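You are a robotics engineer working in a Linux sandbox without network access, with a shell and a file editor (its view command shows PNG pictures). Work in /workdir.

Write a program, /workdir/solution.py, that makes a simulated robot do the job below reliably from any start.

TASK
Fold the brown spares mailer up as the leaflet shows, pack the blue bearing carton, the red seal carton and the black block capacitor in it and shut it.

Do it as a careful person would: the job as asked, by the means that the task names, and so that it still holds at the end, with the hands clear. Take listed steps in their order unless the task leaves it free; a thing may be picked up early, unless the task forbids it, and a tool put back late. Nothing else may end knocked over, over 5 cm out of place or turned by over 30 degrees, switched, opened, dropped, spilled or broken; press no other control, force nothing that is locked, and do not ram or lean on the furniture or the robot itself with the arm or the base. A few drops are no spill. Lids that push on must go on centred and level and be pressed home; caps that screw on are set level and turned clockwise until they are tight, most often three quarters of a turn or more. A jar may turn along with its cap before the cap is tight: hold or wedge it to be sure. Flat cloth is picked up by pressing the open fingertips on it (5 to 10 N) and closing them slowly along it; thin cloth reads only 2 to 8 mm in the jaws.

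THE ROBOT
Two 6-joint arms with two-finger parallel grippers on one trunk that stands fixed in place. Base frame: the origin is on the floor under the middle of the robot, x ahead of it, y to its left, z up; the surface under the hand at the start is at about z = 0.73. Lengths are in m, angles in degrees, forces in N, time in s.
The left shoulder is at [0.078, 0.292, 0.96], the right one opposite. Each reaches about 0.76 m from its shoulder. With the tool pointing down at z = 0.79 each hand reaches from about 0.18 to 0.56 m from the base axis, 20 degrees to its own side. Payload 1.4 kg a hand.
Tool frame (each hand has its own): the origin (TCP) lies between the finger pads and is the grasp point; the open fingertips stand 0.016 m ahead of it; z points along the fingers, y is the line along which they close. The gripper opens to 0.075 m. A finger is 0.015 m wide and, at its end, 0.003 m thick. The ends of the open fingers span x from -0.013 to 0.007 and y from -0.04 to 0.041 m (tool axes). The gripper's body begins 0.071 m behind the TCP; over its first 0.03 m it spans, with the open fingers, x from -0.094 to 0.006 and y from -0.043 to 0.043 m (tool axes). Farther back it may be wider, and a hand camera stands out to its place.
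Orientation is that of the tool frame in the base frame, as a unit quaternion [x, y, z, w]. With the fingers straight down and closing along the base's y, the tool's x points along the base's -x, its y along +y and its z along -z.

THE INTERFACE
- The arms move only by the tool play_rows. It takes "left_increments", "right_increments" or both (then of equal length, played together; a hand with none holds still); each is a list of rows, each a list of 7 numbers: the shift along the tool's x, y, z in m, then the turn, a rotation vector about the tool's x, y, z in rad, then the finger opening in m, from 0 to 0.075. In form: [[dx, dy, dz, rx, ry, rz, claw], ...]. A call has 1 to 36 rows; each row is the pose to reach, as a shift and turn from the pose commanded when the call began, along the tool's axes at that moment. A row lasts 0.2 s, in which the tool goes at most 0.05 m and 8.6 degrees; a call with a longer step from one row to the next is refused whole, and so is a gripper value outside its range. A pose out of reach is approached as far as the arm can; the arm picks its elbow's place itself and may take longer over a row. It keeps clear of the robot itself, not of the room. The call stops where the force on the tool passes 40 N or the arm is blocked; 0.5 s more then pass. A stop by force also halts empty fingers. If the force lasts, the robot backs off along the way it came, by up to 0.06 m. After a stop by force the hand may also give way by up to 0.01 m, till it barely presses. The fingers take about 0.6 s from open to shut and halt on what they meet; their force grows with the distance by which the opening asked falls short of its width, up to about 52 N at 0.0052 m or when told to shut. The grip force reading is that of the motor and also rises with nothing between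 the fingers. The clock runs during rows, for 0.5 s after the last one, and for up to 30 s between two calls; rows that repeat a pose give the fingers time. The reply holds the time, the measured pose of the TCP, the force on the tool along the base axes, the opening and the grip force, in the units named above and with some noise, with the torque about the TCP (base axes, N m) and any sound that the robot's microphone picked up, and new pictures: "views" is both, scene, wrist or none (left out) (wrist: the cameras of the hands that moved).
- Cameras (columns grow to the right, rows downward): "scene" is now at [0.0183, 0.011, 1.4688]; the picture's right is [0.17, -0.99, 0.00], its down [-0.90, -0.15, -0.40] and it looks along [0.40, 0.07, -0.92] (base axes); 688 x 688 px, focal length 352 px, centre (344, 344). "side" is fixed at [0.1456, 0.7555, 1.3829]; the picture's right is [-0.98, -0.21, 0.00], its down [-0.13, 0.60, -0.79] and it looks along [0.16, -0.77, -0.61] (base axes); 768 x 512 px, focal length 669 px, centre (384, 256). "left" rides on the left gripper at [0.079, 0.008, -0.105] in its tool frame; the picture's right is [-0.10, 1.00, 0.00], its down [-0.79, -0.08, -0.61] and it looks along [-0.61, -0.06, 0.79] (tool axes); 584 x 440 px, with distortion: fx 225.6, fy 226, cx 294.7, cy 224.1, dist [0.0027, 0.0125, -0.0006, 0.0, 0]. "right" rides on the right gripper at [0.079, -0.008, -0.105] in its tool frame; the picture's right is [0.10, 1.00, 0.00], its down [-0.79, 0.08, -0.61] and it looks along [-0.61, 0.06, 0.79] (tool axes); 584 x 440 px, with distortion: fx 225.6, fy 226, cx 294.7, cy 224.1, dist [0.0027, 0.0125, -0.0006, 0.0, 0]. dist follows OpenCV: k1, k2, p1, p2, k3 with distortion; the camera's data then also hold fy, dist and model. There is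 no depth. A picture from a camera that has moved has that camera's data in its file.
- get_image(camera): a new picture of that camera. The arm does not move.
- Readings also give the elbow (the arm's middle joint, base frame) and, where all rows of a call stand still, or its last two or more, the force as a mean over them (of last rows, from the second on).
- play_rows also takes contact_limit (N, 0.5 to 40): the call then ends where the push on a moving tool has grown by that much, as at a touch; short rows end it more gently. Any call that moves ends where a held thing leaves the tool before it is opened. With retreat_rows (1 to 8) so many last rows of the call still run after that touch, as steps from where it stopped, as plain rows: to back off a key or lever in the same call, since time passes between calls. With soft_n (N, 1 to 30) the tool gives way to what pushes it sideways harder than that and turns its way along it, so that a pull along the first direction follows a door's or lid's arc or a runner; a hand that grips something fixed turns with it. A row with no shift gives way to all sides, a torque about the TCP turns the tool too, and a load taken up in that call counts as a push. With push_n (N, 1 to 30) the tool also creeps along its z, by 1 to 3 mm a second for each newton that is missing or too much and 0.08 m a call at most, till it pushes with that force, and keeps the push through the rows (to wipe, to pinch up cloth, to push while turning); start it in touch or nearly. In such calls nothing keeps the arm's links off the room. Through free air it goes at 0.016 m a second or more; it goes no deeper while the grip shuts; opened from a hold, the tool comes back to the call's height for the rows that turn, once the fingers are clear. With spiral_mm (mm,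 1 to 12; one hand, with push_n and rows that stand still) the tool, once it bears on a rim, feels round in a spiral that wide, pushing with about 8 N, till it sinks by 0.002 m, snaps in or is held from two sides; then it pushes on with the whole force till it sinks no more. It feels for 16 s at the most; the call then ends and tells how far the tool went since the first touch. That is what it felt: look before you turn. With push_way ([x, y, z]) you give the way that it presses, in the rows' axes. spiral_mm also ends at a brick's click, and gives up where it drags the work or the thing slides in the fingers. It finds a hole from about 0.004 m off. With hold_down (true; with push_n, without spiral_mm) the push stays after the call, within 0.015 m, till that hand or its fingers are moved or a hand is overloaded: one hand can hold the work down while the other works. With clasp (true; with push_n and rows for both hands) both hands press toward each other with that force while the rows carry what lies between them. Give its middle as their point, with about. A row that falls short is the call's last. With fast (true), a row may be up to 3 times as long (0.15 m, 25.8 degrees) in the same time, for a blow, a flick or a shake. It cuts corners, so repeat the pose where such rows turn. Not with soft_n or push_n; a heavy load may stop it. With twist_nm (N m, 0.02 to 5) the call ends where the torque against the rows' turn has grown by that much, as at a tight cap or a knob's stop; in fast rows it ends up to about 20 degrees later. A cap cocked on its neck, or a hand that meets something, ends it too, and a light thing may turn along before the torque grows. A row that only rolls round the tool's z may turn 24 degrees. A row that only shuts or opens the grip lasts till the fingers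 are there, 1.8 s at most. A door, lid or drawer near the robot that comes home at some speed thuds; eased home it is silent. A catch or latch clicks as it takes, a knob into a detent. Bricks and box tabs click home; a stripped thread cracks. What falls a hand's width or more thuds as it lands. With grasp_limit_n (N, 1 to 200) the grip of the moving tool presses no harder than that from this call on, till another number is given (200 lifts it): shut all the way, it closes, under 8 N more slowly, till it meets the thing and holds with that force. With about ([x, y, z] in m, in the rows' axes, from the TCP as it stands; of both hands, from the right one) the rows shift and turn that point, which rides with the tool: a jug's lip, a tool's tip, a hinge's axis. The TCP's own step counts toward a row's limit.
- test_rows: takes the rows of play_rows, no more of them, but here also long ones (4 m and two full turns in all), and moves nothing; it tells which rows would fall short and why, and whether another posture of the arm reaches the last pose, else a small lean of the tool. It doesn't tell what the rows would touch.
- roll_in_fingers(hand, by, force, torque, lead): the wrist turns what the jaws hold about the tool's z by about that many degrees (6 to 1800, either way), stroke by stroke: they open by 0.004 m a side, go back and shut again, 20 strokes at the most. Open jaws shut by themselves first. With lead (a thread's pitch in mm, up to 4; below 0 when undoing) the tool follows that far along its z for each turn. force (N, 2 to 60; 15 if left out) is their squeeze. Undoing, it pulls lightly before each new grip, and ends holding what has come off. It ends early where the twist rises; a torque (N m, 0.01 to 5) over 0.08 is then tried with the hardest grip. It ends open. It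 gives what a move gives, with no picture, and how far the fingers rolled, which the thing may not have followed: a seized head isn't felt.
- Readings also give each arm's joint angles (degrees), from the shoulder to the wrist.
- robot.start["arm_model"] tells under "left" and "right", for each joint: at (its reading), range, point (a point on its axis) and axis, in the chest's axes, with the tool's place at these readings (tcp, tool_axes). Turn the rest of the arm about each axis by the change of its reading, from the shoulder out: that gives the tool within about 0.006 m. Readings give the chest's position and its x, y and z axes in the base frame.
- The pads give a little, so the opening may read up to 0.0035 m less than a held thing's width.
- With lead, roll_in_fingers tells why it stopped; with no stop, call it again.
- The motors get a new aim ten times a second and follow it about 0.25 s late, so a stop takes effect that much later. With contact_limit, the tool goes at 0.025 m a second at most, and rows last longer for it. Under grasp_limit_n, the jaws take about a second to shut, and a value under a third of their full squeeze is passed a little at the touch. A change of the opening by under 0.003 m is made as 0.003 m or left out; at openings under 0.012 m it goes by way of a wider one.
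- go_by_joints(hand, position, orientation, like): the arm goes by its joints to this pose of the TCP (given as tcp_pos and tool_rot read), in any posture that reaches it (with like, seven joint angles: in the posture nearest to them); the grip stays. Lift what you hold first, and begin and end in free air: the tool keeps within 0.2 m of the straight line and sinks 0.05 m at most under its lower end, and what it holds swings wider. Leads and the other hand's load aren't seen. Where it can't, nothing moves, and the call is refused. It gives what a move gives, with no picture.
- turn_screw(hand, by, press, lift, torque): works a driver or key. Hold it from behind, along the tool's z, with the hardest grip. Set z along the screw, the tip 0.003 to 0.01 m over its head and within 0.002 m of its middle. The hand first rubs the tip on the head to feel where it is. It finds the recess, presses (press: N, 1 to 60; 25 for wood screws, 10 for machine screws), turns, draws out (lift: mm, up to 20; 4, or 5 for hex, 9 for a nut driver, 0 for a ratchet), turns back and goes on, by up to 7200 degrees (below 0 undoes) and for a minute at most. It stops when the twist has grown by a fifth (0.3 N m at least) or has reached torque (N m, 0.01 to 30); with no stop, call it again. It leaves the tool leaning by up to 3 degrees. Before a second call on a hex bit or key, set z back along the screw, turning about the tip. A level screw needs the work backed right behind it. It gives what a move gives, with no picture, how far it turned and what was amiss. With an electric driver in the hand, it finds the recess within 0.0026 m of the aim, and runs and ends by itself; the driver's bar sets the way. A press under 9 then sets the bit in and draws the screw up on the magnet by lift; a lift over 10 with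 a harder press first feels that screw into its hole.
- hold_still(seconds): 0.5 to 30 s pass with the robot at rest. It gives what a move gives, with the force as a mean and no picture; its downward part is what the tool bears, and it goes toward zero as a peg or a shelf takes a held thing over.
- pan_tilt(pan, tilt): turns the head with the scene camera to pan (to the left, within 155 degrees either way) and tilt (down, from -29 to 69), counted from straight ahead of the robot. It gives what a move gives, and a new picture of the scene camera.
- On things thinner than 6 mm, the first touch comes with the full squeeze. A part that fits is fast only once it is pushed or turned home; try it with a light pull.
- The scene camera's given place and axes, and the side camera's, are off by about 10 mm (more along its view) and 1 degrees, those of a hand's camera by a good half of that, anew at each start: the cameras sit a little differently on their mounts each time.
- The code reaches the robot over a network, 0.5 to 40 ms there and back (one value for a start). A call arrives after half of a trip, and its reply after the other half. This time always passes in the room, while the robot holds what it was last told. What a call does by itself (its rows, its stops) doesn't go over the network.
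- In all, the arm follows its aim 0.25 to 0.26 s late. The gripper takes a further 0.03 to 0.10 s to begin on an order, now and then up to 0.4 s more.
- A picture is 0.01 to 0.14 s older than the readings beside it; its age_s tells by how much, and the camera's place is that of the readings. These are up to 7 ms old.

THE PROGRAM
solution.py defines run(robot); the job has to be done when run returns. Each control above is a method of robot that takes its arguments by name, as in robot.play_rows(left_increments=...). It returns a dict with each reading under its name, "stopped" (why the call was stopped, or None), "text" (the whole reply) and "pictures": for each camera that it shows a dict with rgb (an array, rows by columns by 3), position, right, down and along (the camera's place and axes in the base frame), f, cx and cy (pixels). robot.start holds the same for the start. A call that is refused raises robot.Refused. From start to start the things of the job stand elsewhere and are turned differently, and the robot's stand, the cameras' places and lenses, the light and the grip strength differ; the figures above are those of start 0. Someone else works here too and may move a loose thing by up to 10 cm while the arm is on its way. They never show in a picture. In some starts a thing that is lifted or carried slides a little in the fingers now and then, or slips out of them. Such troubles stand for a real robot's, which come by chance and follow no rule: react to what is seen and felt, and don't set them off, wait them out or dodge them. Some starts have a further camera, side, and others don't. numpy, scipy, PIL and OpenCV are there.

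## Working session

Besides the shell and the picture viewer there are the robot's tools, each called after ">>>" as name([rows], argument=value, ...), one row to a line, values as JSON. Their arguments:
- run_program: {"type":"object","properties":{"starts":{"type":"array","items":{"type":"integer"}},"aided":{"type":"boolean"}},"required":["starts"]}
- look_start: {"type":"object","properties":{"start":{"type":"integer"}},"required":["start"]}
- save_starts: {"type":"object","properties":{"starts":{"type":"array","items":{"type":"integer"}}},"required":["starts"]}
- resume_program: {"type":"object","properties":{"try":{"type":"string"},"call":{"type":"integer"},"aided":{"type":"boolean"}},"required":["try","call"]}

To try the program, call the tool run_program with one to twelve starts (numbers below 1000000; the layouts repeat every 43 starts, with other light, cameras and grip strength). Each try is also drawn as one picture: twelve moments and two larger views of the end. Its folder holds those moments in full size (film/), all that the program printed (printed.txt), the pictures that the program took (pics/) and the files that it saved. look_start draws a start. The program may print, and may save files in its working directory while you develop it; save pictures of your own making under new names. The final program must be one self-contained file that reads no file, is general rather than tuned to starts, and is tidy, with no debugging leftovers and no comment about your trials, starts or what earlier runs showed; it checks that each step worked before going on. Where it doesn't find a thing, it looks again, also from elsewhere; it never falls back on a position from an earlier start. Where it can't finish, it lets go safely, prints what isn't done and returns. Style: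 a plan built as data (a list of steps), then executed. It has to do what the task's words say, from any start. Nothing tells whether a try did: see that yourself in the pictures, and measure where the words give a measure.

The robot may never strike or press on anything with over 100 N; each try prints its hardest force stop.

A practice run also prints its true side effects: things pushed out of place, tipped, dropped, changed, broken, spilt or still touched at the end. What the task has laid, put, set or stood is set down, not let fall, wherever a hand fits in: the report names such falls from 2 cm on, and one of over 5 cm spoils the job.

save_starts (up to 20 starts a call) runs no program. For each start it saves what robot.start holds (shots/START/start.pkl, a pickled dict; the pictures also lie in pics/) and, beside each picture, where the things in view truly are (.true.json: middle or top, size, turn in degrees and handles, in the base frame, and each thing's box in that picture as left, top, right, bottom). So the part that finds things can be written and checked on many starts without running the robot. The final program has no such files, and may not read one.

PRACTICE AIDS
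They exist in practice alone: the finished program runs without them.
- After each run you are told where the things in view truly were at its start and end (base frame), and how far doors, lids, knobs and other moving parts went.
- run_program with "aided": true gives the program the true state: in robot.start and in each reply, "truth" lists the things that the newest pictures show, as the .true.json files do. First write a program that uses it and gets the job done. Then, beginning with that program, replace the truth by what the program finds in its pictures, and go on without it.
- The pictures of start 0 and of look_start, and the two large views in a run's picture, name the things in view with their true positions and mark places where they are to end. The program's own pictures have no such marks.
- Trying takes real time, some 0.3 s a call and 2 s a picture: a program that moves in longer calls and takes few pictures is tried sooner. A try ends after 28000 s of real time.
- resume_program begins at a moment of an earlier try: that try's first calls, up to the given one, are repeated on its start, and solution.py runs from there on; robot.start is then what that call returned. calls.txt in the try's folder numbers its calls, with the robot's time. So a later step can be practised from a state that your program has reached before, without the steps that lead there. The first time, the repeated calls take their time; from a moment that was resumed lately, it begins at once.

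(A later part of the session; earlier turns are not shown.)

```bash
cd /workdir; ls; cat build.sh; wc src/*; ls runs | tail -5
```

```text
build.sh
dev
pics
runs
shots
solution.py
src
start0
tools
#!/bin/bash
# build.sh            -> final solution.py
# build.sh dev [file] -> solution.py with the dev hook and an optional settings file
cd /workdir
python - "$@" <<'P'
import sys,glob
s='\n\n'.join(open(f).read().rstrip()+'\n' for f in sorted(glob.glob('src/*.py')))
if len(sys.argv)>1:
    s+=open('dev/hook.py').read()
    for a in sys.argv[2:]: s+='\n'+(open(a).read() if a.endswith('.py') else a)+'\n'
compile(s,'solution.py','exec'); open('solution.py','w').write(s)
P
  264  1381  9148 src/a_geom.py
   82   482  3694 src/b_model.py
  199  1304 10514 src/c_vision.py
  194  1243  9699 src/d_find.py
  199  1155  9988 src/e_arms.py
  359  2304 19249 src/f_job.py
  600  4125 33538 src/g_fold.py
   63   290  2493 src/h_plan.py
 1960 12284 98323 total
120_start222
120_start223
120_start224
120_start225
120_start226
```

```bash
cd /workdir; cat src/g_fold.py
```

```text
HOLD = 22
SIDE_FLAPS = list(product(("outer", "top", "inner"), SIDES))


class Job(Bench):
    """Folds, packs and shuts the mailer."""

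    def locate(self, creases=(), doubts=(), trust=45):
        """Corrects the mailer's place, and the angles of its creases, from new pictures.  `creases` tells which of them
        may be far off, and how far; `doubts` are quite other angles, taken if they fit better by more than `trust`."""
        views = self.views()
        loose = {**{name: 2.5 for name in PANELS if PANELS[name].parent}, **dict(creases)}
        frame = self.frame if self.holds else follow(views[0], self.frame, self.angles)
        fits = [locate(views, frame, {**self.angles, **doubt}, loose) for doubt in ({}, *doubts)]
        fit = max(fits, key=lambda fit: doubts and sum(cover(view, fit.frame, fit.angles) for view in views) + trust * (fit is fits[0]))
        self.frame, self.angles = fit.frame, fit.angles

    def dither(self, size):
        """An offset that differs from one attempt at a step to the next."""
        return (0, size, -size)[self.attempt % 3]

    def pinch(self, side, thickness, what, **options):
        opening = self.close(side, **options)
        expect(thickness - 2 < opening < thickness + 2, f"the {HAND[side]} hand missed the {what}")

    # ---- the front wall

    def astride(self, side, opening, tilt=0, height=0, press=0, y=-45):
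        """The hand astride the front wall, with its inner finger on the base behind the crease."""
        R = rx(-tilt) @ leaning(side, 25 + 3 * side, 0, 90)
        return self.at(side, (side * 77, y, CARD + height), R, -press * UP, (6.5, -side * opening / 2, 16))

    def land(self, side, tilt, y):
        """Lowers the open hand till it feels the card, and bears down there.  Returns the card's height and the push."""
        T = self.astride(side, OPEN, tilt, y=y)
        self.settle(side, raised(T, 6), OPEN)
        for _ in range(8):
            if self.arms.force(side)[2] < 4:
                self.go(side, raised(self.arms.aim(side), -1.5), speed=20)
        height, press = (self.arms.tool(side) - T)[2, 3], HOLD
        for _ in range(2):
            self.go(side, self.astride(side, OPEN, tilt, height, press, y), speed=40, dwell=1, may_stop=True)
            press += np.clip(0.7 * (HOLD - self.arms.force(side)[2]), -6, 6)
        return height, press

    def grip_edge(self, side, tilt, width):
        """A hand presses on the base with its inner finger and closes the outer one on the front wall's edge.  Where
        the opening is not the width expected, it tries again a little otherwise.  Returns its height, push and place."""
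        y = -44.5
        for _ in range(3):
            height, press = self.land(side, tilt, y)
            opening = self.close(side, GENTLE + 1 + self.attempt)
            self.note(f"gripped {height:.1f}")
            if width - 5 < opening < 73.5 and self.arms.squeeze(side) > 2:
                return height, press, y
            self.lift_off(side, tilt)
            y, tilt = (y + np.clip(width - opening, -3, 3), tilt + 0.6 * (opening < width)) if opening > 40 else (y, tilt - 1)
        raise Failed("the fingers missed the front wall's edge")

    def pry(self, side, tilts, height, press, y):
        """Tips the gripped wall up over the inner finger, which keeps bearing on the base."""
        for tilt in takewhile(lambda _: self.arms.opening(side) > 48, tilts):
            self.go(side, self.astride(side, self.arms.opening(side), tilt, height, press, y), spin=10, dwell=1, may_stop=True)
            expect(self.arms.squeeze(side) > 2 and self.arms.opening(side) > 25, "the front wall's edge slipped from the fingers")
            press += np.clip(0.7 * (HOLD - self.arms.force(side)[2]), -6, 6)
        self.note(tilts[-1])

    def lift_off(self, side, tilt):
        if self.arms.opening(side) > 25:
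            self.go(side, OPEN, grasp_limit_n=HARD, may_stop=True)
        self.go(side, raised(self.arms.tool(side), 5), speed=60, may_stop=True)
        self.go(side, OPEN, self.astride(side, OPEN, tilt, 8), grasp_limit_n=HARD)

    def hover(self):
        """Brings both hands over the front wall, with the blank in its place."""
        for _ in range(3):
            self.both(lambda side: [(self.astride(side, OPEN, 0, 70), OPEN)], dwell=2, grasp_limit_n=HARD)
            self.locate({"front": 4}, [{"front": angle} for angle in (0, 15, 30, 50) if self.attempt])
            distance, angle = apart(self.frame, self.goal())
            if distance < 25 and angle < 9:
                return
            self.square_blank()
        raise Failed("the blank does not stay in its place")

    def raise_front(self):
        """The hands take turns at gripping the wall's edge and tipping it up over their inner finger, till the right
        one can shut on the wall, which stands it up."""
        self.hover()
        turns = ((RIGHT, (-1.2, 2, 5.5), 68), (LEFT, (1, 6, 13, 20, 28), 66), (RIGHT, (2, 6, 13, 20, 28), 7), (LEFT, (2, 9, 17, 25, 32), 7), (RIGHT, (2, 2), 7))
        for number, (side, tilts, width) in enumerate(turns[2 * (self.angles["front"] > 14):]):
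            height, press, y = self.grip_edge(side, tilts[0], width)
            if number:
                self.lift_off(-side, 2)
            if side == RIGHT and self.arms.opening(side) < 58:
                break
            self.pry(side, tilts[1:], height, press, y)
        self.go(LEFT, self.astride(LEFT, OPEN, 2, 90), ready(LEFT))
        for opening, y, limit in ((30, -46, 20), (15, -47, 20), (7, -47.5, HARD)):
            opening = min(opening, self.arms.opening(RIGHT))
            self.go(RIGHT, (self.astride(RIGHT, opening, 1, height + 1, 7, y), opening), speed=40, grasp_limit_n=limit, may_stop=True)
        self.pinch(RIGHT, CARD, "front wall")
        self.angles["front"], self.holds[RIGHT] = 90, "front"

    def wall_grip(self, side, angle=89, press=0, radius=32):
        x, lean = {LEFT: (49, 36), RIGHT: (57, 27)}[side]
        point = (side * (x + (radius - 32) / 2), -HALF_DEPTH - radius * cosd(angle), CARD / 2 + radius * sind(angle))
        return self.at(side, point, rx(90 - angle) @ leaning(side, lean, 0, 90), -press * UP)

    def take_front(self, side):
        """A hand takes the front wall, from the other one or as it has sprung back, and holds the blank down by it."""
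        if not self.holds:
            self.angles.update({"front": 50, "back": min(self.angles["back"], 68)})
            self.locate({"front": 10, "back": 10, **dict.fromkeys(SIDE_FLAPS, 10)})
        if side not in self.holds:
            angle, opening = (89, 40) if self.holds else (70, OPEN)
            self.go(side, (self.wall_grip(side, angle, radius=110), opening), self.wall_grip(side, angle))
            self.pinch(side, CARD, "front wall")
            self.holds[side], self.angles["front"] = "front", 89
        if -side in self.holds:
            self.leave_front(-side)
        else:
            self.slide(side, WORK)
        self.go(side, self.wall_grip(side, press=12), may_stop=True)
        self.locate({"front": 4})

    def keep_front(self, side):
        """Makes sure that a hand still has the front wall."""
        if side not in self.holds or self.arms.opening(side) < 0.8:
            self.let_go()
            self.take_front(side)

    def leave_front(self, side):
        self.holds.pop(side, None)
        self.go(side, self.arms.tool(side))
        self.go(side, 40)
        self.go(side, self.wall_grip(side, radius=130), ready(side))

    def slide(self, side, frame, press=0):
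        """Moves the blank along the bench by its front wall."""
        self.go(side, self.wall_grip(side, 88))
        self.frame = frame
        self.go(side, self.wall_grip(side, 88), self.wall_grip(side, 88, press), speed=100)

    # ---- the back wall

    def swung(self, angle, gain=1, lead=0, extra=0):
        """The left hand with the base swung over its back crease by an angle, a little ahead and bearing on it."""
        wall = 90 - 0.29 * max(0, angle - 90)
        point = (-49, HALF_DEPTH * (1 - 2 * cosd(angle)) + 32 * cosd(wall) + lead, CARD / 2 + 2 * HALF_DEPTH * sind(angle) + 32 * sind(wall))
        around = 1 + 0.044 * min(angle, 0.38 * angle + 9)
        inward = np.interp(angle, (0, 50, 95, 104, 150), (0, 3, 3, 10, 10)) + extra
        return self.at(LEFT, point, rx(wall - 90) @ leaning(LEFT, 36, 0, 90), gain * rx(-angle) @ (0, inward, around))

    def crease_back(self):
        """Breaks the back crease by swinging the base over it, at first with the lid pinned down."""
        self.keep_front(LEFT)
        self.slide(LEFT, SWING)

        def pin(x, y, z):
            return self.at(RIGHT, (x, y, z), leaning(RIGHT, 25, 0, 90))

        self.go(RIGHT, (pin(55, 143, 100), OPEN), pin(55, 143, 14))
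        self.go(RIGHT, pin(55, 143, 3), speed=25)
        self.press(RIGHT, HOLD)
        lead = extra = 0
        for angles in ((10, 20, 30), (40, 50, 60), (70, 80, 90), (97, 104), (104,), (104,)):
            self.go(LEFT, *(self.swung(angle, 1, lead, extra) for angle in angles), speed=80)
            lead = np.clip(lead + (self.swung(angles[-1], 0) - self.arms.tool(LEFT))[0, 3], 0, 25)
            extra = np.clip(extra + (angles[-1] > 100) * (11 - self.arms.force(LEFT)[2]), 0, 16)
            self.note(f"{angles[-1]} {lead:.0f} {extra:.0f}")
        self.go(RIGHT, pin(55, 143, 8), pin(75, 170, 40), pin(190, 175, 120), ready(RIGHT))
        self.go(LEFT, *(self.swung(angle, 1, lead * share, extra * share) for angle, share in ((112, 1), (124, 0.8), (135, 0.5), (143, 0.2), (152, 0))),
                speed=60, dwell=2)
        self.note("top")
        self.go(LEFT, *(self.swung(angle, 0) for angle in range(132, 19, -20)), self.wall_grip(LEFT, 88), speed=100)
        self.slide(LEFT, WORK, 14)
        self.angles["back"] = 62
        self.press(LEFT, HOLD)
        self.locate({"back": 12, "lid": 6})
        expect(self.angles["back"] > 45, "the back wall does not stay up")

    # ---- the ears

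    def fold_back_ear(self, side):
        """Strokes the ear far over, so that it rests square to its wall."""
        self.keep_front(-side)
        self.press(-side, HOLD)
        name, point, wall = ("back ear", side), (side * 124, 90), self.angles["back"]

        def hand(angle):
            return leaning(side, *(np.interp(angle, (0, 50, 80, 140), row) for row in ((55, 55, 55, 38), (22, 35, 45, 68), (-15, -30, -30, -35))))

        def stroke(angle, gap=6, gain=1):
            angles = {name: angle, "back": np.interp(angle, (0, 20, 50, 90, 140, 175), (wall, wall + 11, wall + 14, wall + 5, 46, 33))}
            return self.at(side, spot(name, angles, (*point, -gap)), hand(angle), gain * effort(name, angles, point))

        entry = np.maximum(spot(name, {"back": wall}, (side * 124, 95, -18)), (-np.inf, -np.inf, 12))
        self.go(side, *((self.at(side, entry + way, hand(0)), 0) for way in ((side * 70, 0, 50), 0)))
        self.go(side, *(stroke(angle) for angle in (10, 30, 50, 70, 95, 115, 135, 155, 175)), speed=80)
        self.note("over")
        self.go(side, stroke(140, 14, 0), stroke(100, 18, 0), stroke(75, 18, 0), self.at(side, (side * 190, -20, 90), leaning(side, 45, 45)))
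        self.angles.update({name: 86, "back": wall - 7})
        self.locate({name: 12, "back": 8})
        expect(self.angles[name] > 75, "the ear does not stay in")

    def fold_front_ear(self, side):
        name, point, R = ("front ear", side), (side * 124, -92), leaning(side, 32, 0, 60)

        def stroke(angle, gap=6, gain=1):
            angles = {name: angle, "front": 89}
            return self.at(side, spot(name, angles, (*point, -gap)), R, gain * effort(name, angles, point))

        self.keep_front(-side)
        self.go(side, (raised(stroke(0, 30), 70), 0), stroke(0, 22))
        self.go(side, *(stroke(angle) for angle in np.linspace(10, 166, 9)), speed=80)
        self.note("over")
        self.go(side, stroke(126, 18, 0), stroke(96, 18, 0), raised(stroke(96, 18, 0), 80))
        self.angles[name] = 86
        self.locate({name: 12, "back": 5})
        expect(self.angles[name] > 75, "the ear does not stay in")

    def ear_grip(self, side, wall, ear, back=0, press=0):
        P = panel_pose(("back ear", side), {"back": wall, ("back ear", side): ear})
        z, x = P[:3, :3] @ (-side * sind(37), -cosd(37), 0), P[:3, :3] @ (side * cosd(37), -sind(37), 0)
        return self.at(side, apply(P, (side * 113, 86, 0)) - back * z, axes(z, x), -press * UP)

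    def ears_grip(self, side, x, y, z, tilt=38, force=None):
        return self.at(side, (side * x, y, z), rx(tilt) @ leaning(side), force)

    def erect_back(self, side):
        """Bends the back wall upright by its ear, so that it springs back less."""
        wall = self.angles["back"]
        self.go(side, self.ears_grip(side, 100, -30, 150), (self.ear_grip(side, wall, 84, 70), 50), self.ear_grip(side, wall, 84))
        self.pinch(side, CARD, "back ear")
        self.go(side, *(self.ear_grip(side, wall + (94 - wall) * share, 90, press=5 * share) for share in (0, 0.33, 0.66, 1)), speed=50, dwell=1)
        self.note("erect")
        self.go(side, 13, may_stop=True)
        self.angles["back"] = 68

    def join_ears(self, side):
        """Pinches both ears of a side together, which holds both walls upright.  A light grip first drags the back
        ear down, sliding on the front one."""
        def arc(angle, press=0, back=0):
            _, y, z = spot("back", {"back": angle}, (0, 62.3, 40.5))
            R = rx(np.interp(angle, (68, 92), (49, 39))) @ leaning(side)
            return self.at(side, (side * 90, y + self.dither(-2.5), z) - back * R[:, 2], R, press * rx(angle + 76) @ UP)

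        ear = ("back ear", side)
        self.keep_front(-side)
        if self.attempt:
            self.locate({"back": 8, ear: 10}, [{"back": angle} for angle in (50, 60)])
        if self.angles[ear] < 77:
            self.fold_back_ear(side)
        if self.angles["back"] < 63:
            self.erect_back(side)
        self.go(side, self.ears_grip(side, 91, -10, 90))
        self.go(side, 44)
        self.go(side, arc(68, back=10), speed=100)
        self.settle(side, arc(68), 44)
        self.note("astride")
        self.pinch(side, CARD, "ears")
        self.close(side, 11)
        self.go(side, *(arc(angle, 9) for angle in (76, 84, 88)), speed=15, dwell=2, may_stop=True)
        for _ in range(5):
            high = apply(self.arms.tool(side), TIP)[2] - BENCH - 8.5
            self.note(f"dragged {high:.1f}")
            if high > 0.7:
                self.go(side, raised(self.arms.aim(side), -min(high, 3)), speed=15, dwell=2, may_stop=True)
        self.pinch(side, CARD, "ears")
        self.go(side, raised(self.arms.tool(side), 2), speed=15, dwell=1, may_stop=True)
        self.angles.update({"back": 88, ear: 90, ("front ear", side): 90})
        self.note("hard")
        self.locate({"back": 8}, [{"back": angle} for angle in (55, 70)])
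        upright = self.angles["back"] > 84
< truncated lines 275-338 >
... self.close(side) > 4 * CARD:
            self.go(side, OPEN, dwell=2)
        self.pinch(side, 3 * CARD, "side wall")
        for opening in (10.2, 9.7, 10.7, 10.0, 9.4, 10.4):
            if self.arms.clicks == clicks:
                self.seat_tab(side, opening)
        expect(self.arms.clicks > clicks, "the tab did not click")
        self.angles.update({("outer", side): 90, ("top", side): 82, ("inner", side): 98, ("back ear", side): 90, ("front ear", side): 90})
        self.holds[side] = "wall"
        self.let_wall(-side)
        self.locate({("top", side): 8, ("inner", side): 8})
        self.bring(side, 12)

    def hold_anew(self, side):
        """Lets the box go and takes it again: by a side wall that is finished, or else by the ears."""
        self.let_go()
        if self.angles["outer", side] < 80:
            return self.join_ears(side)
        self.locate(dict.fromkeys(SIDE_FLAPS, 10))
        self.go(side, self.jaws(side, 100, 40), self.jaws(side, 15, 40))
        self.pinch(side, 3 * CARD, "side wall")
        self.holds[side] = "wall"
        self.bring(side, 12)

    def seat_tab(self, side, opening):
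        """The fingers hold the inner wall over its slot and stroke it down, first loosely and then with a light grip."""
        for waypoint in (self.arms.tool(side), 15, self.jaws(side, 23, 15)):
            self.go(side, waypoint, speed=30, may_stop=True)
        self.go(side, opening, dwell=3, may_stop=True)
        self.go(side, self.jaws(side, 15, opening), speed=12, may_stop=True)
        self.note("loose")
        self.close(side, 8)
        self.go(side, self.jaws(side, 13, 0, 14), speed=15, dwell=1, may_stop=True)
        self.note("light")
        self.close(side)

    def bring(self, side, press):
        """The hand that holds the box takes it back to its place."""
        T = WORK @ inv(self.frame) @ self.arms.tool(side)
        self.frame = WORK
        self.go(side, raised(self.arms.tool(side), 3), raised(T, 3), speed=60, dwell=1)
        self.go(side, loaded(side, T, -press * UP), speed=40, dwell=1)
        self.locate()

    def let_wall(self, side):
        self.holds.pop(side, None)
        T = self.arms.tool(side)
        self.go(side, T)
        self.go(side, self.arms.opening(side) + 16)
        self.go(side, raised(T @ shift(z=-50), 70), ready(side))

    # ---- packing

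    def square_box(self):
        """Takes the open box back to its place by its front wall, if it has strayed."""
        def grip(z):
            return self.at(side, (side * 32, -HALF_DEPTH, z), leaning(side, 15, 0, 90))

        for _ in range(3):
            self.locate({"lid": 5})
            distance, angle = apart(self.frame, WORK)
            if distance < 15 and angle < 5:
                return
            side = LEFT if self.frame[1, 3] > 0 else RIGHT
            self.go(side, (grip(130), 36), grip(44))
            self.pinch(side, CARD, "front wall")
            self.frame = WORK
            self.go(side, grip(45), speed=80, dwell=1)
            self.settle(side, grip(44), 0)
            self.go(side, 30)
            self.go(side, grip(130), ready(side))
        raise Failed("the box does not stay in its place")

    def way_to_box(self, part, grip, goal):
        """Waypoints that take a part to a pose beside the box, as low as the lid lets the hand pass."""
        side, held = part.side, self.places[part] @ grip
        ways = ([[raised(held, 45), goal]]
                + [[raised(held, 45), shift(y=-side * out) @ between(raised(held, 45), goal, 0.5), goal] for out in (40, 80)]
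                + [[raised(held, 70), between(raised(held, 70), ready(side), share), goal] for share in (0.3, 0.6, 1)])
        return next((way for way in ways if self.free_way(side, way, OPEN, walls(self.frame, self.angles))), ways[-1])

    def put_in(self, part):
        """Sets a part down on the box's floor, which the hand feels while it still holds the part."""
        side = part.side
        if not self.handy(part, self.places[part]):
            self.move_aside(part)
        grip = self.take(part)
        R, height = ry(part.lean) @ rx(PACK_TILT) @ leaning(side), CARD + grip[2, 3] + 16 * grip[2, 2] + part.size[0] / 2 * sind(abs(part.lean))
        entry, slot = part.slots

        def way(*points):
            return [self.at(side, point, R) for point in points]

        self.carry(part, *self.way_to_box(part, grip, *way((side * 215, -17, 88))), *way((entry, -17, 88), (entry, -5, 58)))
        if self.carry(part, *way((entry, 0, 45), (entry, 0, height + 5), (slot, 0, height + 5)), speed=25, contact_limit=9):
            self.carry(part, *way((slot, 0, height - 1)), speed=20, contact_limit=4)
        self.go(side, self.arms.opening(side) + 5)
        self.go(side, *way((slot, -2, 50), (slot, -12, 80), (slot, -45, 110)))

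    def sight_inside(self, part):
        """Where a hand's camera, looking straight down, sees a part in the box: a pose in the mailer's frame, or None."""
        side = part.side
        before = self.at(side, (side * 110, -70, 150), leaning(side, 0, 0, 70))
        self.go(side, (before, OPEN), self.at(side, (-side * 15, -32, 110), leaning(side, -4, 0, 90)), dwell=2)
        view, = self.views([side])
        self.go(side, before, ready(side))
        colours, shown = view.plan(apply(self.frame, np.mgrid[-80:81:4, -48:49:4, 0:1].T[0]))
        view.card = np.median(hue(colours[shown]), axis=0)
        score, place = part.find_near(view, self.frame, 75, 2, 0.8 * (part is BLACK))
        place = inv(self.frame) @ place
        self.note(f"inside {score:.2f} {place[:2, 3]} {yaw_of(place):.0f}")
        return place if score > 0.08 and (np.abs(place[:2, 3]) < (78, 46)).all() else None

    def draw_inside(self, part, place):
        """Draws a part along the box's floor to its slot, with the fingertips on its top."""
        side = part.side

        def touch(point, z, force=None):
            return self.at(side, (*point, z), rx(PACK_TILT + point[1] / 2) @ leaning(side), force)

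        start = np.clip(place[:2, 3], (-56, -20), (56, 14))
        end = start + (part.slots[1], 0) - place[:2, 3]
        self.go(side, (touch((side * 110, -45), 130), 14), touch((start[0], -25), 95), touch(start, 58))
        self.go(side, touch(start, 12), speed=25, contact_limit=5, may_stop=True)
        top = apply(self.arms.tool(side), TIP)[2] - BENCH
        self.go(side, touch(start, top, -4 * UP), speed=25, dwell=1)
        self.note(f"top {top:.0f}")
        self.go(side, touch(end, top, (*2.5 * unit(end - start), -4)), speed=25, dwell=2, may_stop=True)
        self.note("drawn")
        self.go(side, self.arms.tool(side), touch(end, 58), touch((end[0], -25), 95), touch((side * 110, -45), 130), ready(side))

    def pack(self, part):
        """Puts a part into the box, unless it has fallen in, and sees that it lies clear of the lid's flaps."""
        self.square_box()
        place = self.sight_inside(part) if self.attempt else None
        if place is None:
            if self.attempt:
                self.find_parts([part])
            self.put_in(part)
            place = self.sight_inside(part)
        expect(place is not None, f"the {part.name} is not to be seen in the box")
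        corners = part.footprint(place)[:, :2]
        if not ((corners > (-73, -44)) & (corners < (71, 70))).all() and self.attempt < 6:
            self.draw_inside(part, place)
            raise Failed(f"the {part.name} lay in the way of the lid's flaps")
        del self.places[part]

    # ---- the lid

    def vee(self, side, out, ahead, opening, up, lean=75, lid=0, force=(0, 0, 0)):
        """The hand reaching in from the side astride the lid, its front finger `out` beyond the wing's crease,
        `ahead` before the lid and `up` from the lid's crease."""
        point = spot("lid", {"back": 90, "lid": lid}, (side * (LID_HALF + out), LID_HINGE + up, ahead))
        return self.at(side, point, rx(max(lid, 3)) @ leaning(side, lean, 0, 90), force, (0, side * opening / 2, 16)), opening

    def stroke(self, side, marks, away):
        """Pushes a flap along marks (pose, opening, force) and goes away.  The hand makes up for its lag, and the
        other one, which holds the lid, braces itself against the push."""
        held, aim, lag = self.arms.tool(-side), self.arms.aim(-side), np.zeros(3)
        for T, opening, force in marks + marks[-1:]:
            force = self.frame[:3, :3] @ force * (1 + 0.2 * self.attempt)
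            for _ in range(3):
                self.arms.move({side: [(shift(*lag) @ loaded(side, T, force), opening)],
                                -side: [loaded(-side, aim, -force, apply(inv(held) @ T, TIP))]}, speed=80, may_stop=True)
                miss = apply(self.arms.tool(-side) @ inv(held) @ T, TIP) - apply(self.arms.tool(side), TIP)
                lag = np.clip(lag + 0.7 * miss, -30, 30)
                self.note(np.round(self.frame[:3, :3].T @ lag))
                if miss @ unit(force) < 4:
                    break
        self.arms.move({side: away, -side: [aim]}, speed=70)

    def clamp_lid(self, side):
        """Takes the lid low down by one edge, and sets the box square by it."""
        self.square_box()
        lid = self.angles["lid"] + self.angles["back"] - 90
        self.go(side, self.vee(side, 90, 20, 40, 56, 62, lid), self.vee(side, -20, 20, 40, 26, 72, lid))
        self.pinch(side, CARD, "lid")
        self.holds[side], self.frame = "lid", WORK
        self.go(side, self.vee(side, -20, 1.5, 0, 26, 72), self.vee(side, -20, 1.5, 0, 26, 72, force=-4 * UP), speed=60)
        self.angles["lid"] = 0
        self.locate()

    def unclamp_lid(self, side):
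        self.holds.pop(side, None)
        self.go(side, 30)
        self.go(side, self.vee(side, 75, 15, 30, 55, 70))

    def fold_tuck(self, side):
        def finger(angle, radius, opening, out=-34, lean=76):
            gap = 1.5 + 7 * sind(angle) + 7 * max(0, cosd(angle))
            return self.vee(side, out, radius * sind(angle) - gap * cosd(angle), opening,
                            LID_END - LID_HINGE + radius * cosd(angle) + gap * sind(angle), lean)

        self.go(side, self.vee(side, 80, -24, 55, 143, 62), self.vee(side, -34, -24, 55, 143, 76))
        rows = ((12, 44, 55), (28, 44, 55), (46, 43, 55), (68, 42, 55), (90, 41, 55), (112, 40, 50), (132, 39, 42), (150, 38, 28))
        self.stroke(side, [(*finger(*row), effort("tuck", {"back": 90, "tuck": row[0]}, (0, LID_END + row[1]))) for row in rows],
                    [finger(*row) for row in ((125, 40, 48), (100, 44, 60), (75, 48, 60), (65, 48, 60), (65, 48, 60, 70, 62))])
        self.angles["tuck"] = 80
        self.locate({"tuck": 12}, [{"tuck": angle} for angle in (0, 25, 50)])
        expect(self.angles["tuck"] > 60, "the tuck flap does not stay in")

    def fold_wing(self, side):
        """Strokes a wing over and pinches it flat on the lid."""
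        name = ("wing", side)

        def mark(angle, radius, opening, up):
            ahead = radius * sind(angle) - 1.5 * cosd(angle) * (2 + cosd(angle))
            return (*self.vee(side, radius * cosd(angle) + 2 * sind(angle), ahead, opening, up),
                    effort(name, {"back": 90, name: angle}, (side * (LID_HALF + radius), 170)))

        self.go(side, self.vee(side, 75, -24, 50, 56, 64), self.vee(side, 42, -20, 50, 56))
        rows = ((15, 42, 52, 56), (40, 42, 52, 56), (65, 41, 52, 55), (90, 40, 50, 53), (112, 38, 43, 50), (132, 35, 34, 47), (150, 32, 22, 45))
        self.stroke(side, [mark(*row) for row in rows], [self.vee(side, -29, 5, 8, 45), self.vee(side, -28, 4, 0, 45, force=-3 * UP)])
        opening = self.close(side)
        self.note("pinched")
        expect(1.5 * CARD < opening < 4 * CARD, "the wing did not fold over")
        self.angles[name], self.holds[side] = 170, "wing"

    def crease_lid(self):
        """Bends the lid forward by its wings and lets it go."""
        self.both(lambda side: [self.vee(side, -28, 4, 0, 45, 76, lid, -4 * UP) for lid in (10, 20, 30, 40)], speed=60)
        self.note("forward")
        self.holds.clear()
        self.both(lambda side: [self.vee(side, *row, 20) for row in ((-28, 4, 0, 45, 76), (-26, 20, 26, 45, 76), (-10, 30, 40, 48, 76),
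                                                                     (12, 30, 45, 52, 76), (60, 26, 45, 60, 66))], speed=60)
        self.both(lambda side: [ready(side)])
        self.angles.update({"lid": 18, ("wing", LEFT): 100, ("wing", RIGHT): 100})
        self.locate({"lid": 8, "tuck": 8, ("wing", LEFT): 10, ("wing", RIGHT): 10})
        expect(min(self.angles["wing", side] for side in SIDES) > 86, "the wings do not stay in")

    def ridge(self, side, lid, tuck, tilt, above=0, press=0):
        """The hand astride the crease between lid and tuck flap, which it holds at an angle."""
        half = (180 - tuck) / 2
        opening = 80 * sind(half)
        depth = (opening / 2 - CARD / 2 / cosd(half)) * cosd(half) / sind(half)
        point = spot("lid", {"back": 90, "lid": lid}, (side * 15, LID_END, 0)) - (depth - above) * rx(lid - half) @ UP
        return self.at(side, point, rx(tilt) @ leaning(side, 10, 0, 90), -press * UP), opening

    def on_lid(self, side, lid, up, tilt, opening, press):
        """The hand with its back finger on the lid."""
        point = spot("lid", {"back": 90, "lid": lid}, (side * 15, LID_HINGE + up, -CARD / 2))
        return self.at(side, point, rx(tilt) @ leaning(side, 10, 0, 90), -press * UP, (0, -side * (opening / 2 + 1.5), 16)), opening

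    def shut(self, side):
        """Leads the lid down with the tuck flap bent in behind the front wall, and presses it home."""
        lid, tuck = self.angles["lid"] + self.angles["back"] - 90, self.angles["tuck"]
        self.go(side, (self.at(side, (side * 130, 0, 215), leaning(side, 10, 0, 90)), 60),
                raised(self.ridge(side, lid, tuck, 0, 18)[0], 25), self.ridge(side, lid, tuck, -2, 18))
        self.go(side, *(self.ridge(side, *row, press=press) for *row, press in
                        ((35, tuck + 4, -3, 2), (45, 102, 5, 2), (50, 118, 13, 2), (58, 120, 22, 3), (66, 120, 28, 3))), speed=50)
        self.note("entering")
        self.go(side, *(self.on_lid(side, *row) for row in ((70, 66, 12, 52, 3), (75, 66, 2, 70, 4), (82, 68, 0, OPEN, 4), (90, 72, 0, OPEN, 6))), speed=45)
        self.note("down")
        self.go(side, self.on_lid(side, 90, 72, 0, OPEN, 16), speed=20, dwell=3)
        rest = self.on_lid(side, 90, 72, 0, OPEN, 0)[0]
        gap = (self.arms.tool(side) - rest)[2, 3]
        self.go(side, rest, raised(rest, 60), ready(side))
        self.angles.update({"lid": 90, "tuck": 85, ("wing", LEFT): 100, ("wing", RIGHT): 100})
        self.locate({"lid": 4}, [{"lid": lid, "tuck": tuck} for lid in (30, 45, 60) for tuck in (80, 40, 0)], trust=0)
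        expect(gap < 3 and self.angles["lid"] > 72, "the lid does not stay shut")

    def note(self, tag):
        pass
```

```bash
cd /workdir; cat src/h_plan.py dev/hook.py
```

```text
# ---------------------------------------------------------------- the plan

PLAN = [
    ("find the blank", Job.find_blank),
    ("learn the hands' and cameras' errors", Job.calibrate),
    ("find the parts", Job.survey),
    *((f"move the {part.name} aside", Job.move_aside, part) for part in PARTS),
    ("square the blank", Job.square_blank),
    ("raise the front wall", Job.raise_front),
    ("hold the front wall", Job.take_front, LEFT),
    ("raise the back wall", Job.crease_back),
    ("fold the right back ear", Job.fold_back_ear, RIGHT),
    ("fold the right front ear", Job.fold_front_ear, RIGHT),
    ("change hands", Job.take_front, RIGHT),
    ("fold the left back ear", Job.fold_back_ear, LEFT),
    ("fold the left front ear", Job.fold_front_ear, LEFT),
    ("join the left ears", Job.join_ears, LEFT),
    ("roll the right side wall", Job.roll_side, RIGHT),
    ("roll the left side wall", Job.roll_side, LEFT),
    ("let the box go", Job.let_wall, LEFT),
    *((f"pack the {part.name}", Job.pack, part) for part in PARTS),
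    ("hold the lid", Job.clamp_lid, LEFT),
    ("fold the tuck flap", Job.fold_tuck, RIGHT),
    ("fold the right wing", Job.fold_wing, RIGHT),
    ("let the lid go", Job.unclamp_lid, LEFT),
    ("fold the left wing", Job.fold_wing, LEFT),
    ("crease the lid", Job.crease_lid),
    ("shut the lid", Job.shut, LEFT),
]
TRIES = {step[0]: 9 if step[1] in (Job.move_aside, Job.pack) else 4 for step in PLAN}
BACK_TO = {"crease the lid": "hold the lid"}


def succeeds(job, name, action, *arguments):
    try:
        action(job, *arguments)
    except (Failed, ValueError) as failure:
        print(f"{name}: {failure}")
        return False
    return True


def execute(job, number=0):
    """Goes through the plan, trying again where a step fails.  Returns the names of the steps not done."""
    names, failures = [step[0] for step in PLAN], Counter()
    while number < len(PLAN):
        name = names[number]
        job.attempt = failures[name]
        if succeeds(job, *PLAN[number]):
            number += 1
            continue
        failures[name] += 1
        if failures[name] == TRIES[name]:
            succeeds(job, "let go", Job.let_go)
            break
        succeeds(job, "back off", Job.recover)
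        number = names.index(BACK_TO.get(name, name))
    return names[number:]


def run(robot):
    undone = execute(Job(robot))
    print("Not done: " + "; ".join(undone) if undone else "The mailer is folded, packed and shut.")


# ======================================================== dev hook
import pickle, sys, time, io, traceback
np.set_printoptions(precision=1, suppress=True, linewidth=200, legacy="1.25")
_G = globals()
def _known():
    K = {id(v): ('g', k) for k, v in _G.items() if isinstance(v, (type, Part)) and getattr(v, '__module__', None) == Part.__module__}
    for i, s in enumerate(_SOLIDS): K[id(s)] = ('s', i)
    return K
_SOLIDS = [BEAM, LIMB, *PALM, *CAMERA_MOUNT, *WRIST, *FINGER[-1], *FINGER[1]]
def dump(obj, fn, robot=None):
    K = _known(); K[id(robot)] = ('r', 0) if robot is not None else None
    class P(pickle.Pickler):
        def persistent_id(s, o): return K.get(id(o))
    with open(fn, 'wb') as f: P(f).dump(obj)
def undump(fn, robot=None):
    class U(pickle.Unpickler):
        def persistent_load(s, p): return _G[p[1]] if p[0] == 'g' else _SOLIDS[p[1]] if p[0] == 's' else robot
    return U(open(fn, 'rb')).load()
_vi = View.__init__
def _vinit(s, pic): _vi(s, pic); s.raw = np.asarray(pic['rgb'], np.uint8)
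View.__init__ = _vinit
View.__getstate__ = lambda s: {k: v for k, v in s.__dict__.items() if k != 'rgb'}
def _vset(s, d): s.floor = 0; s.__dict__.update(d); s.rgb = cv2.GaussianBlur(s.raw.astype(np.float32), (0, 0), 0.6)
View.__setstate__ = _vset
def short(n):
    if isinstance(n, tuple): return ''.join(w[0] for w in n[0].split()) + 'LR'[n[1] > 0]
    return n
def tname(n):
    if isinstance(n, tuple): return HAND[n[1]] + ' ' + {'wing': 'lid wing', 'outer': 'outer wall', 'top': 'wall top', 'inner': 'inner wall'}.get(n[0], n[0])
    return {'front': 'front wall', 'back': 'back wall', 'tuck': 'tuck flap'}.get(n, n)
class Spy:
    def __init__(s, robot): s.r = robot; s.n = 0; s.truth = {}; s.fresh = {}; s.Refused = robot.Refused; s.start = robot.start; s.note(robot.start); s.log = []
    def note(s, r):
        if 'truth' in r and r.get('pictures'):
            for t in r['truth']:
                n = t['name'].replace('brown spares mailer', 'm'); s.truth[n] = t; s.fresh[n] = getattr(s, 'moves', 0)
    def __getattr__(s, name):
        if name in ('moves',): return 0
        f = getattr(s.r, name)
        def call(**kw):
            try: r = f(**kw)
            except s.Refused as e: print(f'   [{s.n}] REFUSED', name, str(e)[:150]); raise
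            s.n += 1
            if name != 'get_image': s.moves += 1
            s.note(r); s.log.append((s.n, name, kw, {k: v for k, v in r.items() if k not in ('pictures', 'text', 'truth')}))
            for k, v in r.items():
                if 'out of reach' in k: print(f'   [{s.n}] REACH', k[:5], str(v)[:110])
            if r.get('stopped') and 'as much as' not in r['stopped'] and 'left the tool' not in r['stopped']: print(f'   [{s.n}] STOP', r['stopped'][11:72])
            if r.get('heard') and 'click' not in r['heard']: print(f'   [{s.n}] heard', r['heard'])
            return r
        return call
    def now(s): return {n: t for n, t in s.truth.items() if s.fresh[n] == s.moves}
def true_angles(job): T = job.arms.robot.now(); return {n: T['m ' + tname(n)]['now'] for n in PANELS if 'm ' + tname(n) in T}
def state(job):
    T = job.arms.robot.now(); A = true_angles(job); m = T.get('m')
    out = f'{job.frame[0,3]:.0f},{job.frame[1,3]:.0f},{yaw_of(job.frame):.0f}'
    if m: out += f'/{m["centre"][0]*1e3:.0f},{m["centre"][1]*1e3:.0f},{m["yaw"]:.0f}' + (f',t{m["tilt"]}' if m.get('tilt') else '')
    for n, a in job.angles.items():
        if n in getattr(job, 'creases', ()) or abs(a - A.get(n, a)) > 5: out += f' {short(n)}{a:.0f}' + (f'/{A[n]:.0f}' if n in A else '')
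    return out
def peek(job, tag=''):
    job.arms.robot.get_image(camera='scene'); print('    ', tag, state(job))
def _note(job, tag):
    if not NOTES(job.stepno): return
    spy = job.arms.robot; [spy.get_image(camera=c) for c in NOTECAMS]; A = true_angles(job); m = spy.now().get('m', {}); old = getattr(job, '_old', {}); job._old = {**old, **A}
    hands = ' '.join(f'{HAND[g][0]}{job.arms.opening(g):.1f}' + str(np.round(job.frame[:3, :3].T @ job.arms.force(g)).astype(int).tolist()).replace(' ', '') for g in SIDES if norm(job.arms.force(g)) > 3 or 0.5 < job.arms.opening(g) < 70)
    print(f'   [{spy.n}] {tag}:', *(f'{short(n)}{a:.0f}' for n, a in A.items() if abs(a - old.get(n, 0)) > (1 if n in ('back', 'front') else 3)), f't{m["tilt"]}' if m.get('tilt') else '', hands)
Job.note = _note
NOTES = lambda i: True
_locate = Job.locate
def _spylocate(job, creases=(), *a, **k):
    job.creases = dict(creases); _locate(job, creases, *a, **k); job._old = {**getattr(job, '_old', {}), **true_angles(job)}; job.seen = state(job)
    if CHEAT:
        A = true_angles(job); m = job.arms.robot.now().get('m'); job.angles.update(A)
        if m and hasattr(job, 'gauge'):
            T = job.gauge @ on_bench(m['centre'][0] * 1e3, m['centre'][1] * 1e3, m['yaw']); d = apart(T, job.frame)
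            if d[0] > 4 or d[1] > 2.5: print('   frame off', np.round(d, 1), '-> truth'); job.frame = T
Job.locate = _spylocate
_flat = Bench.find_flat
def _spyflat(job):
    _flat(job); m = job.arms.robot.now().get('m')
    if m: job.gauge = job.frame @ inv(on_bench(m['centre'][0] * 1e3, m['centre'][1] * 1e3, m['yaw']))
    if NOTES(job.stepno): print('   flat', state(job))
Bench.find_flat = _spyflat
CHEAT = False
NOTES = lambda i: False
_views = Bench.views
def _spyviews(job, *a, **k):
    V = _views(job, *a, **k); spy = job.arms.robot
    if KEEP and job.stepno >= KEEP[0]: dump(dict(views=V, frame=job.frame, angles=dict(job.angles), truth=spy.now(), step=job.stepname, creases=getattr(job, 'creases', {}), gauge=getattr(job, 'gauge', None), caller=sys._getframe(1).f_code.co_name), f'look_{spy.n:03d}.pkl')
    return V
Bench.views = _spyviews
RESUME = None; STOP = None; KEEP = (2,); EXTRA = None
class Halt(Exception): pass
def _wrap(i, name, step):
    def action(job, *arguments):
        spy = job.arms.robot; job.stepno, job.stepname = i, name
        rep = job.arms.reply; job.arms.reply = {k: v for k, v in rep.items() if k != 'pictures'}
        if not job.attempt: dump((job, spy.n), f'state_{i:02d}.pkl', spy)
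        if i == STOP: raise Halt()
        n0 = spy.n
        try: step(job, *arguments)
        except Exception as e:
            if not isinstance(e, Failed): print(traceback.format_exc()[-400:])
            _spyviews(job); print(f'{i} [{n0}-{spy.n}] FAIL', state(job), end=' :: ')
            if not RETRY(i): print(e); raise Halt()
            raise
        if VERBOSE(i) and spy.n > n0: print(f'{i} [{n0}] {name[:20]}: {job.__dict__.pop("seen", "")}')
    return action
def run(robot):
    spy = Spy(robot); first = 0
    if robot.start['t'] > 0.5:
        import glob
        for fn in sorted(glob.glob('/workdir/runs/*/state_[0-9][0-9].pkl'), reverse=True):
            try: job, n = undump(fn, spy)
            except Exception: continue
            r = job.arms.reply
            if abs(r['t'] - robot.start['t']) < 0.6 and all(norm(np.subtract(r[k], robot.start[k])) < 0.002 for k in ('left_tcp_pos', 'right_tcp_pos')): break
        else: raise RuntimeError('no state')
        first = [s[0] for s in PLAN].index(job.stepname) if job.stepname in [s[0] for s in PLAN] else int(fn[-6:-4])
        print('resume', fn[14:], first); spy.n = n; job.arms.reply = robot.start
    else: job = Job(spy)
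    for k, v in Job(spy).__dict__.items(): job.__dict__.setdefault(k, v)
    PLAN[:] = [(name, _wrap(i, name, step), *a) for i, (name, step, *a) in enumerate(PLAN)]
    try: print('UNDONE', execute(job, first)[:1])
    except Halt: pass
    except Exception: print(traceback.format_exc()[-600:])
    if EXTRA: EXTRA(job)
    _spyviews(job); job.arms.reply = {k: v for k, v in job.arms.reply.items() if k != 'pictures'}
    dump((job, spy.n), 'state_end.pkl', spy); pickle.dump(spy.log, open('log.pkl', 'wb'))
VERBOSE = lambda i: i > 5
RETRY = lambda i: True
NOTECAMS = ('scene',)
_si = Job.sight_inside
def _sit(job, part):
    keep = Job.note; out = []; Job.note = lambda j, tag: out.append(tag)
    try: p = _si(job, part)
    finally: Job.note = keep
    T = job.arms.robot.now(); t = T.get(part.name); m = T.get('m') or job.arms.robot.truth.get('m')
    if t and m: out.append(str(np.round((inv(on_bench(m['centre'][0] * 1e3, m['centre'][1] * 1e3, m['yaw'])) @ on_bench(t['centre'][0] * 1e3, t['centre'][1] * 1e3, t['yaw']))[:2, 3])))
    print('  ', part.name[:3], *out); return p
Job.sight_inside = _sit
```

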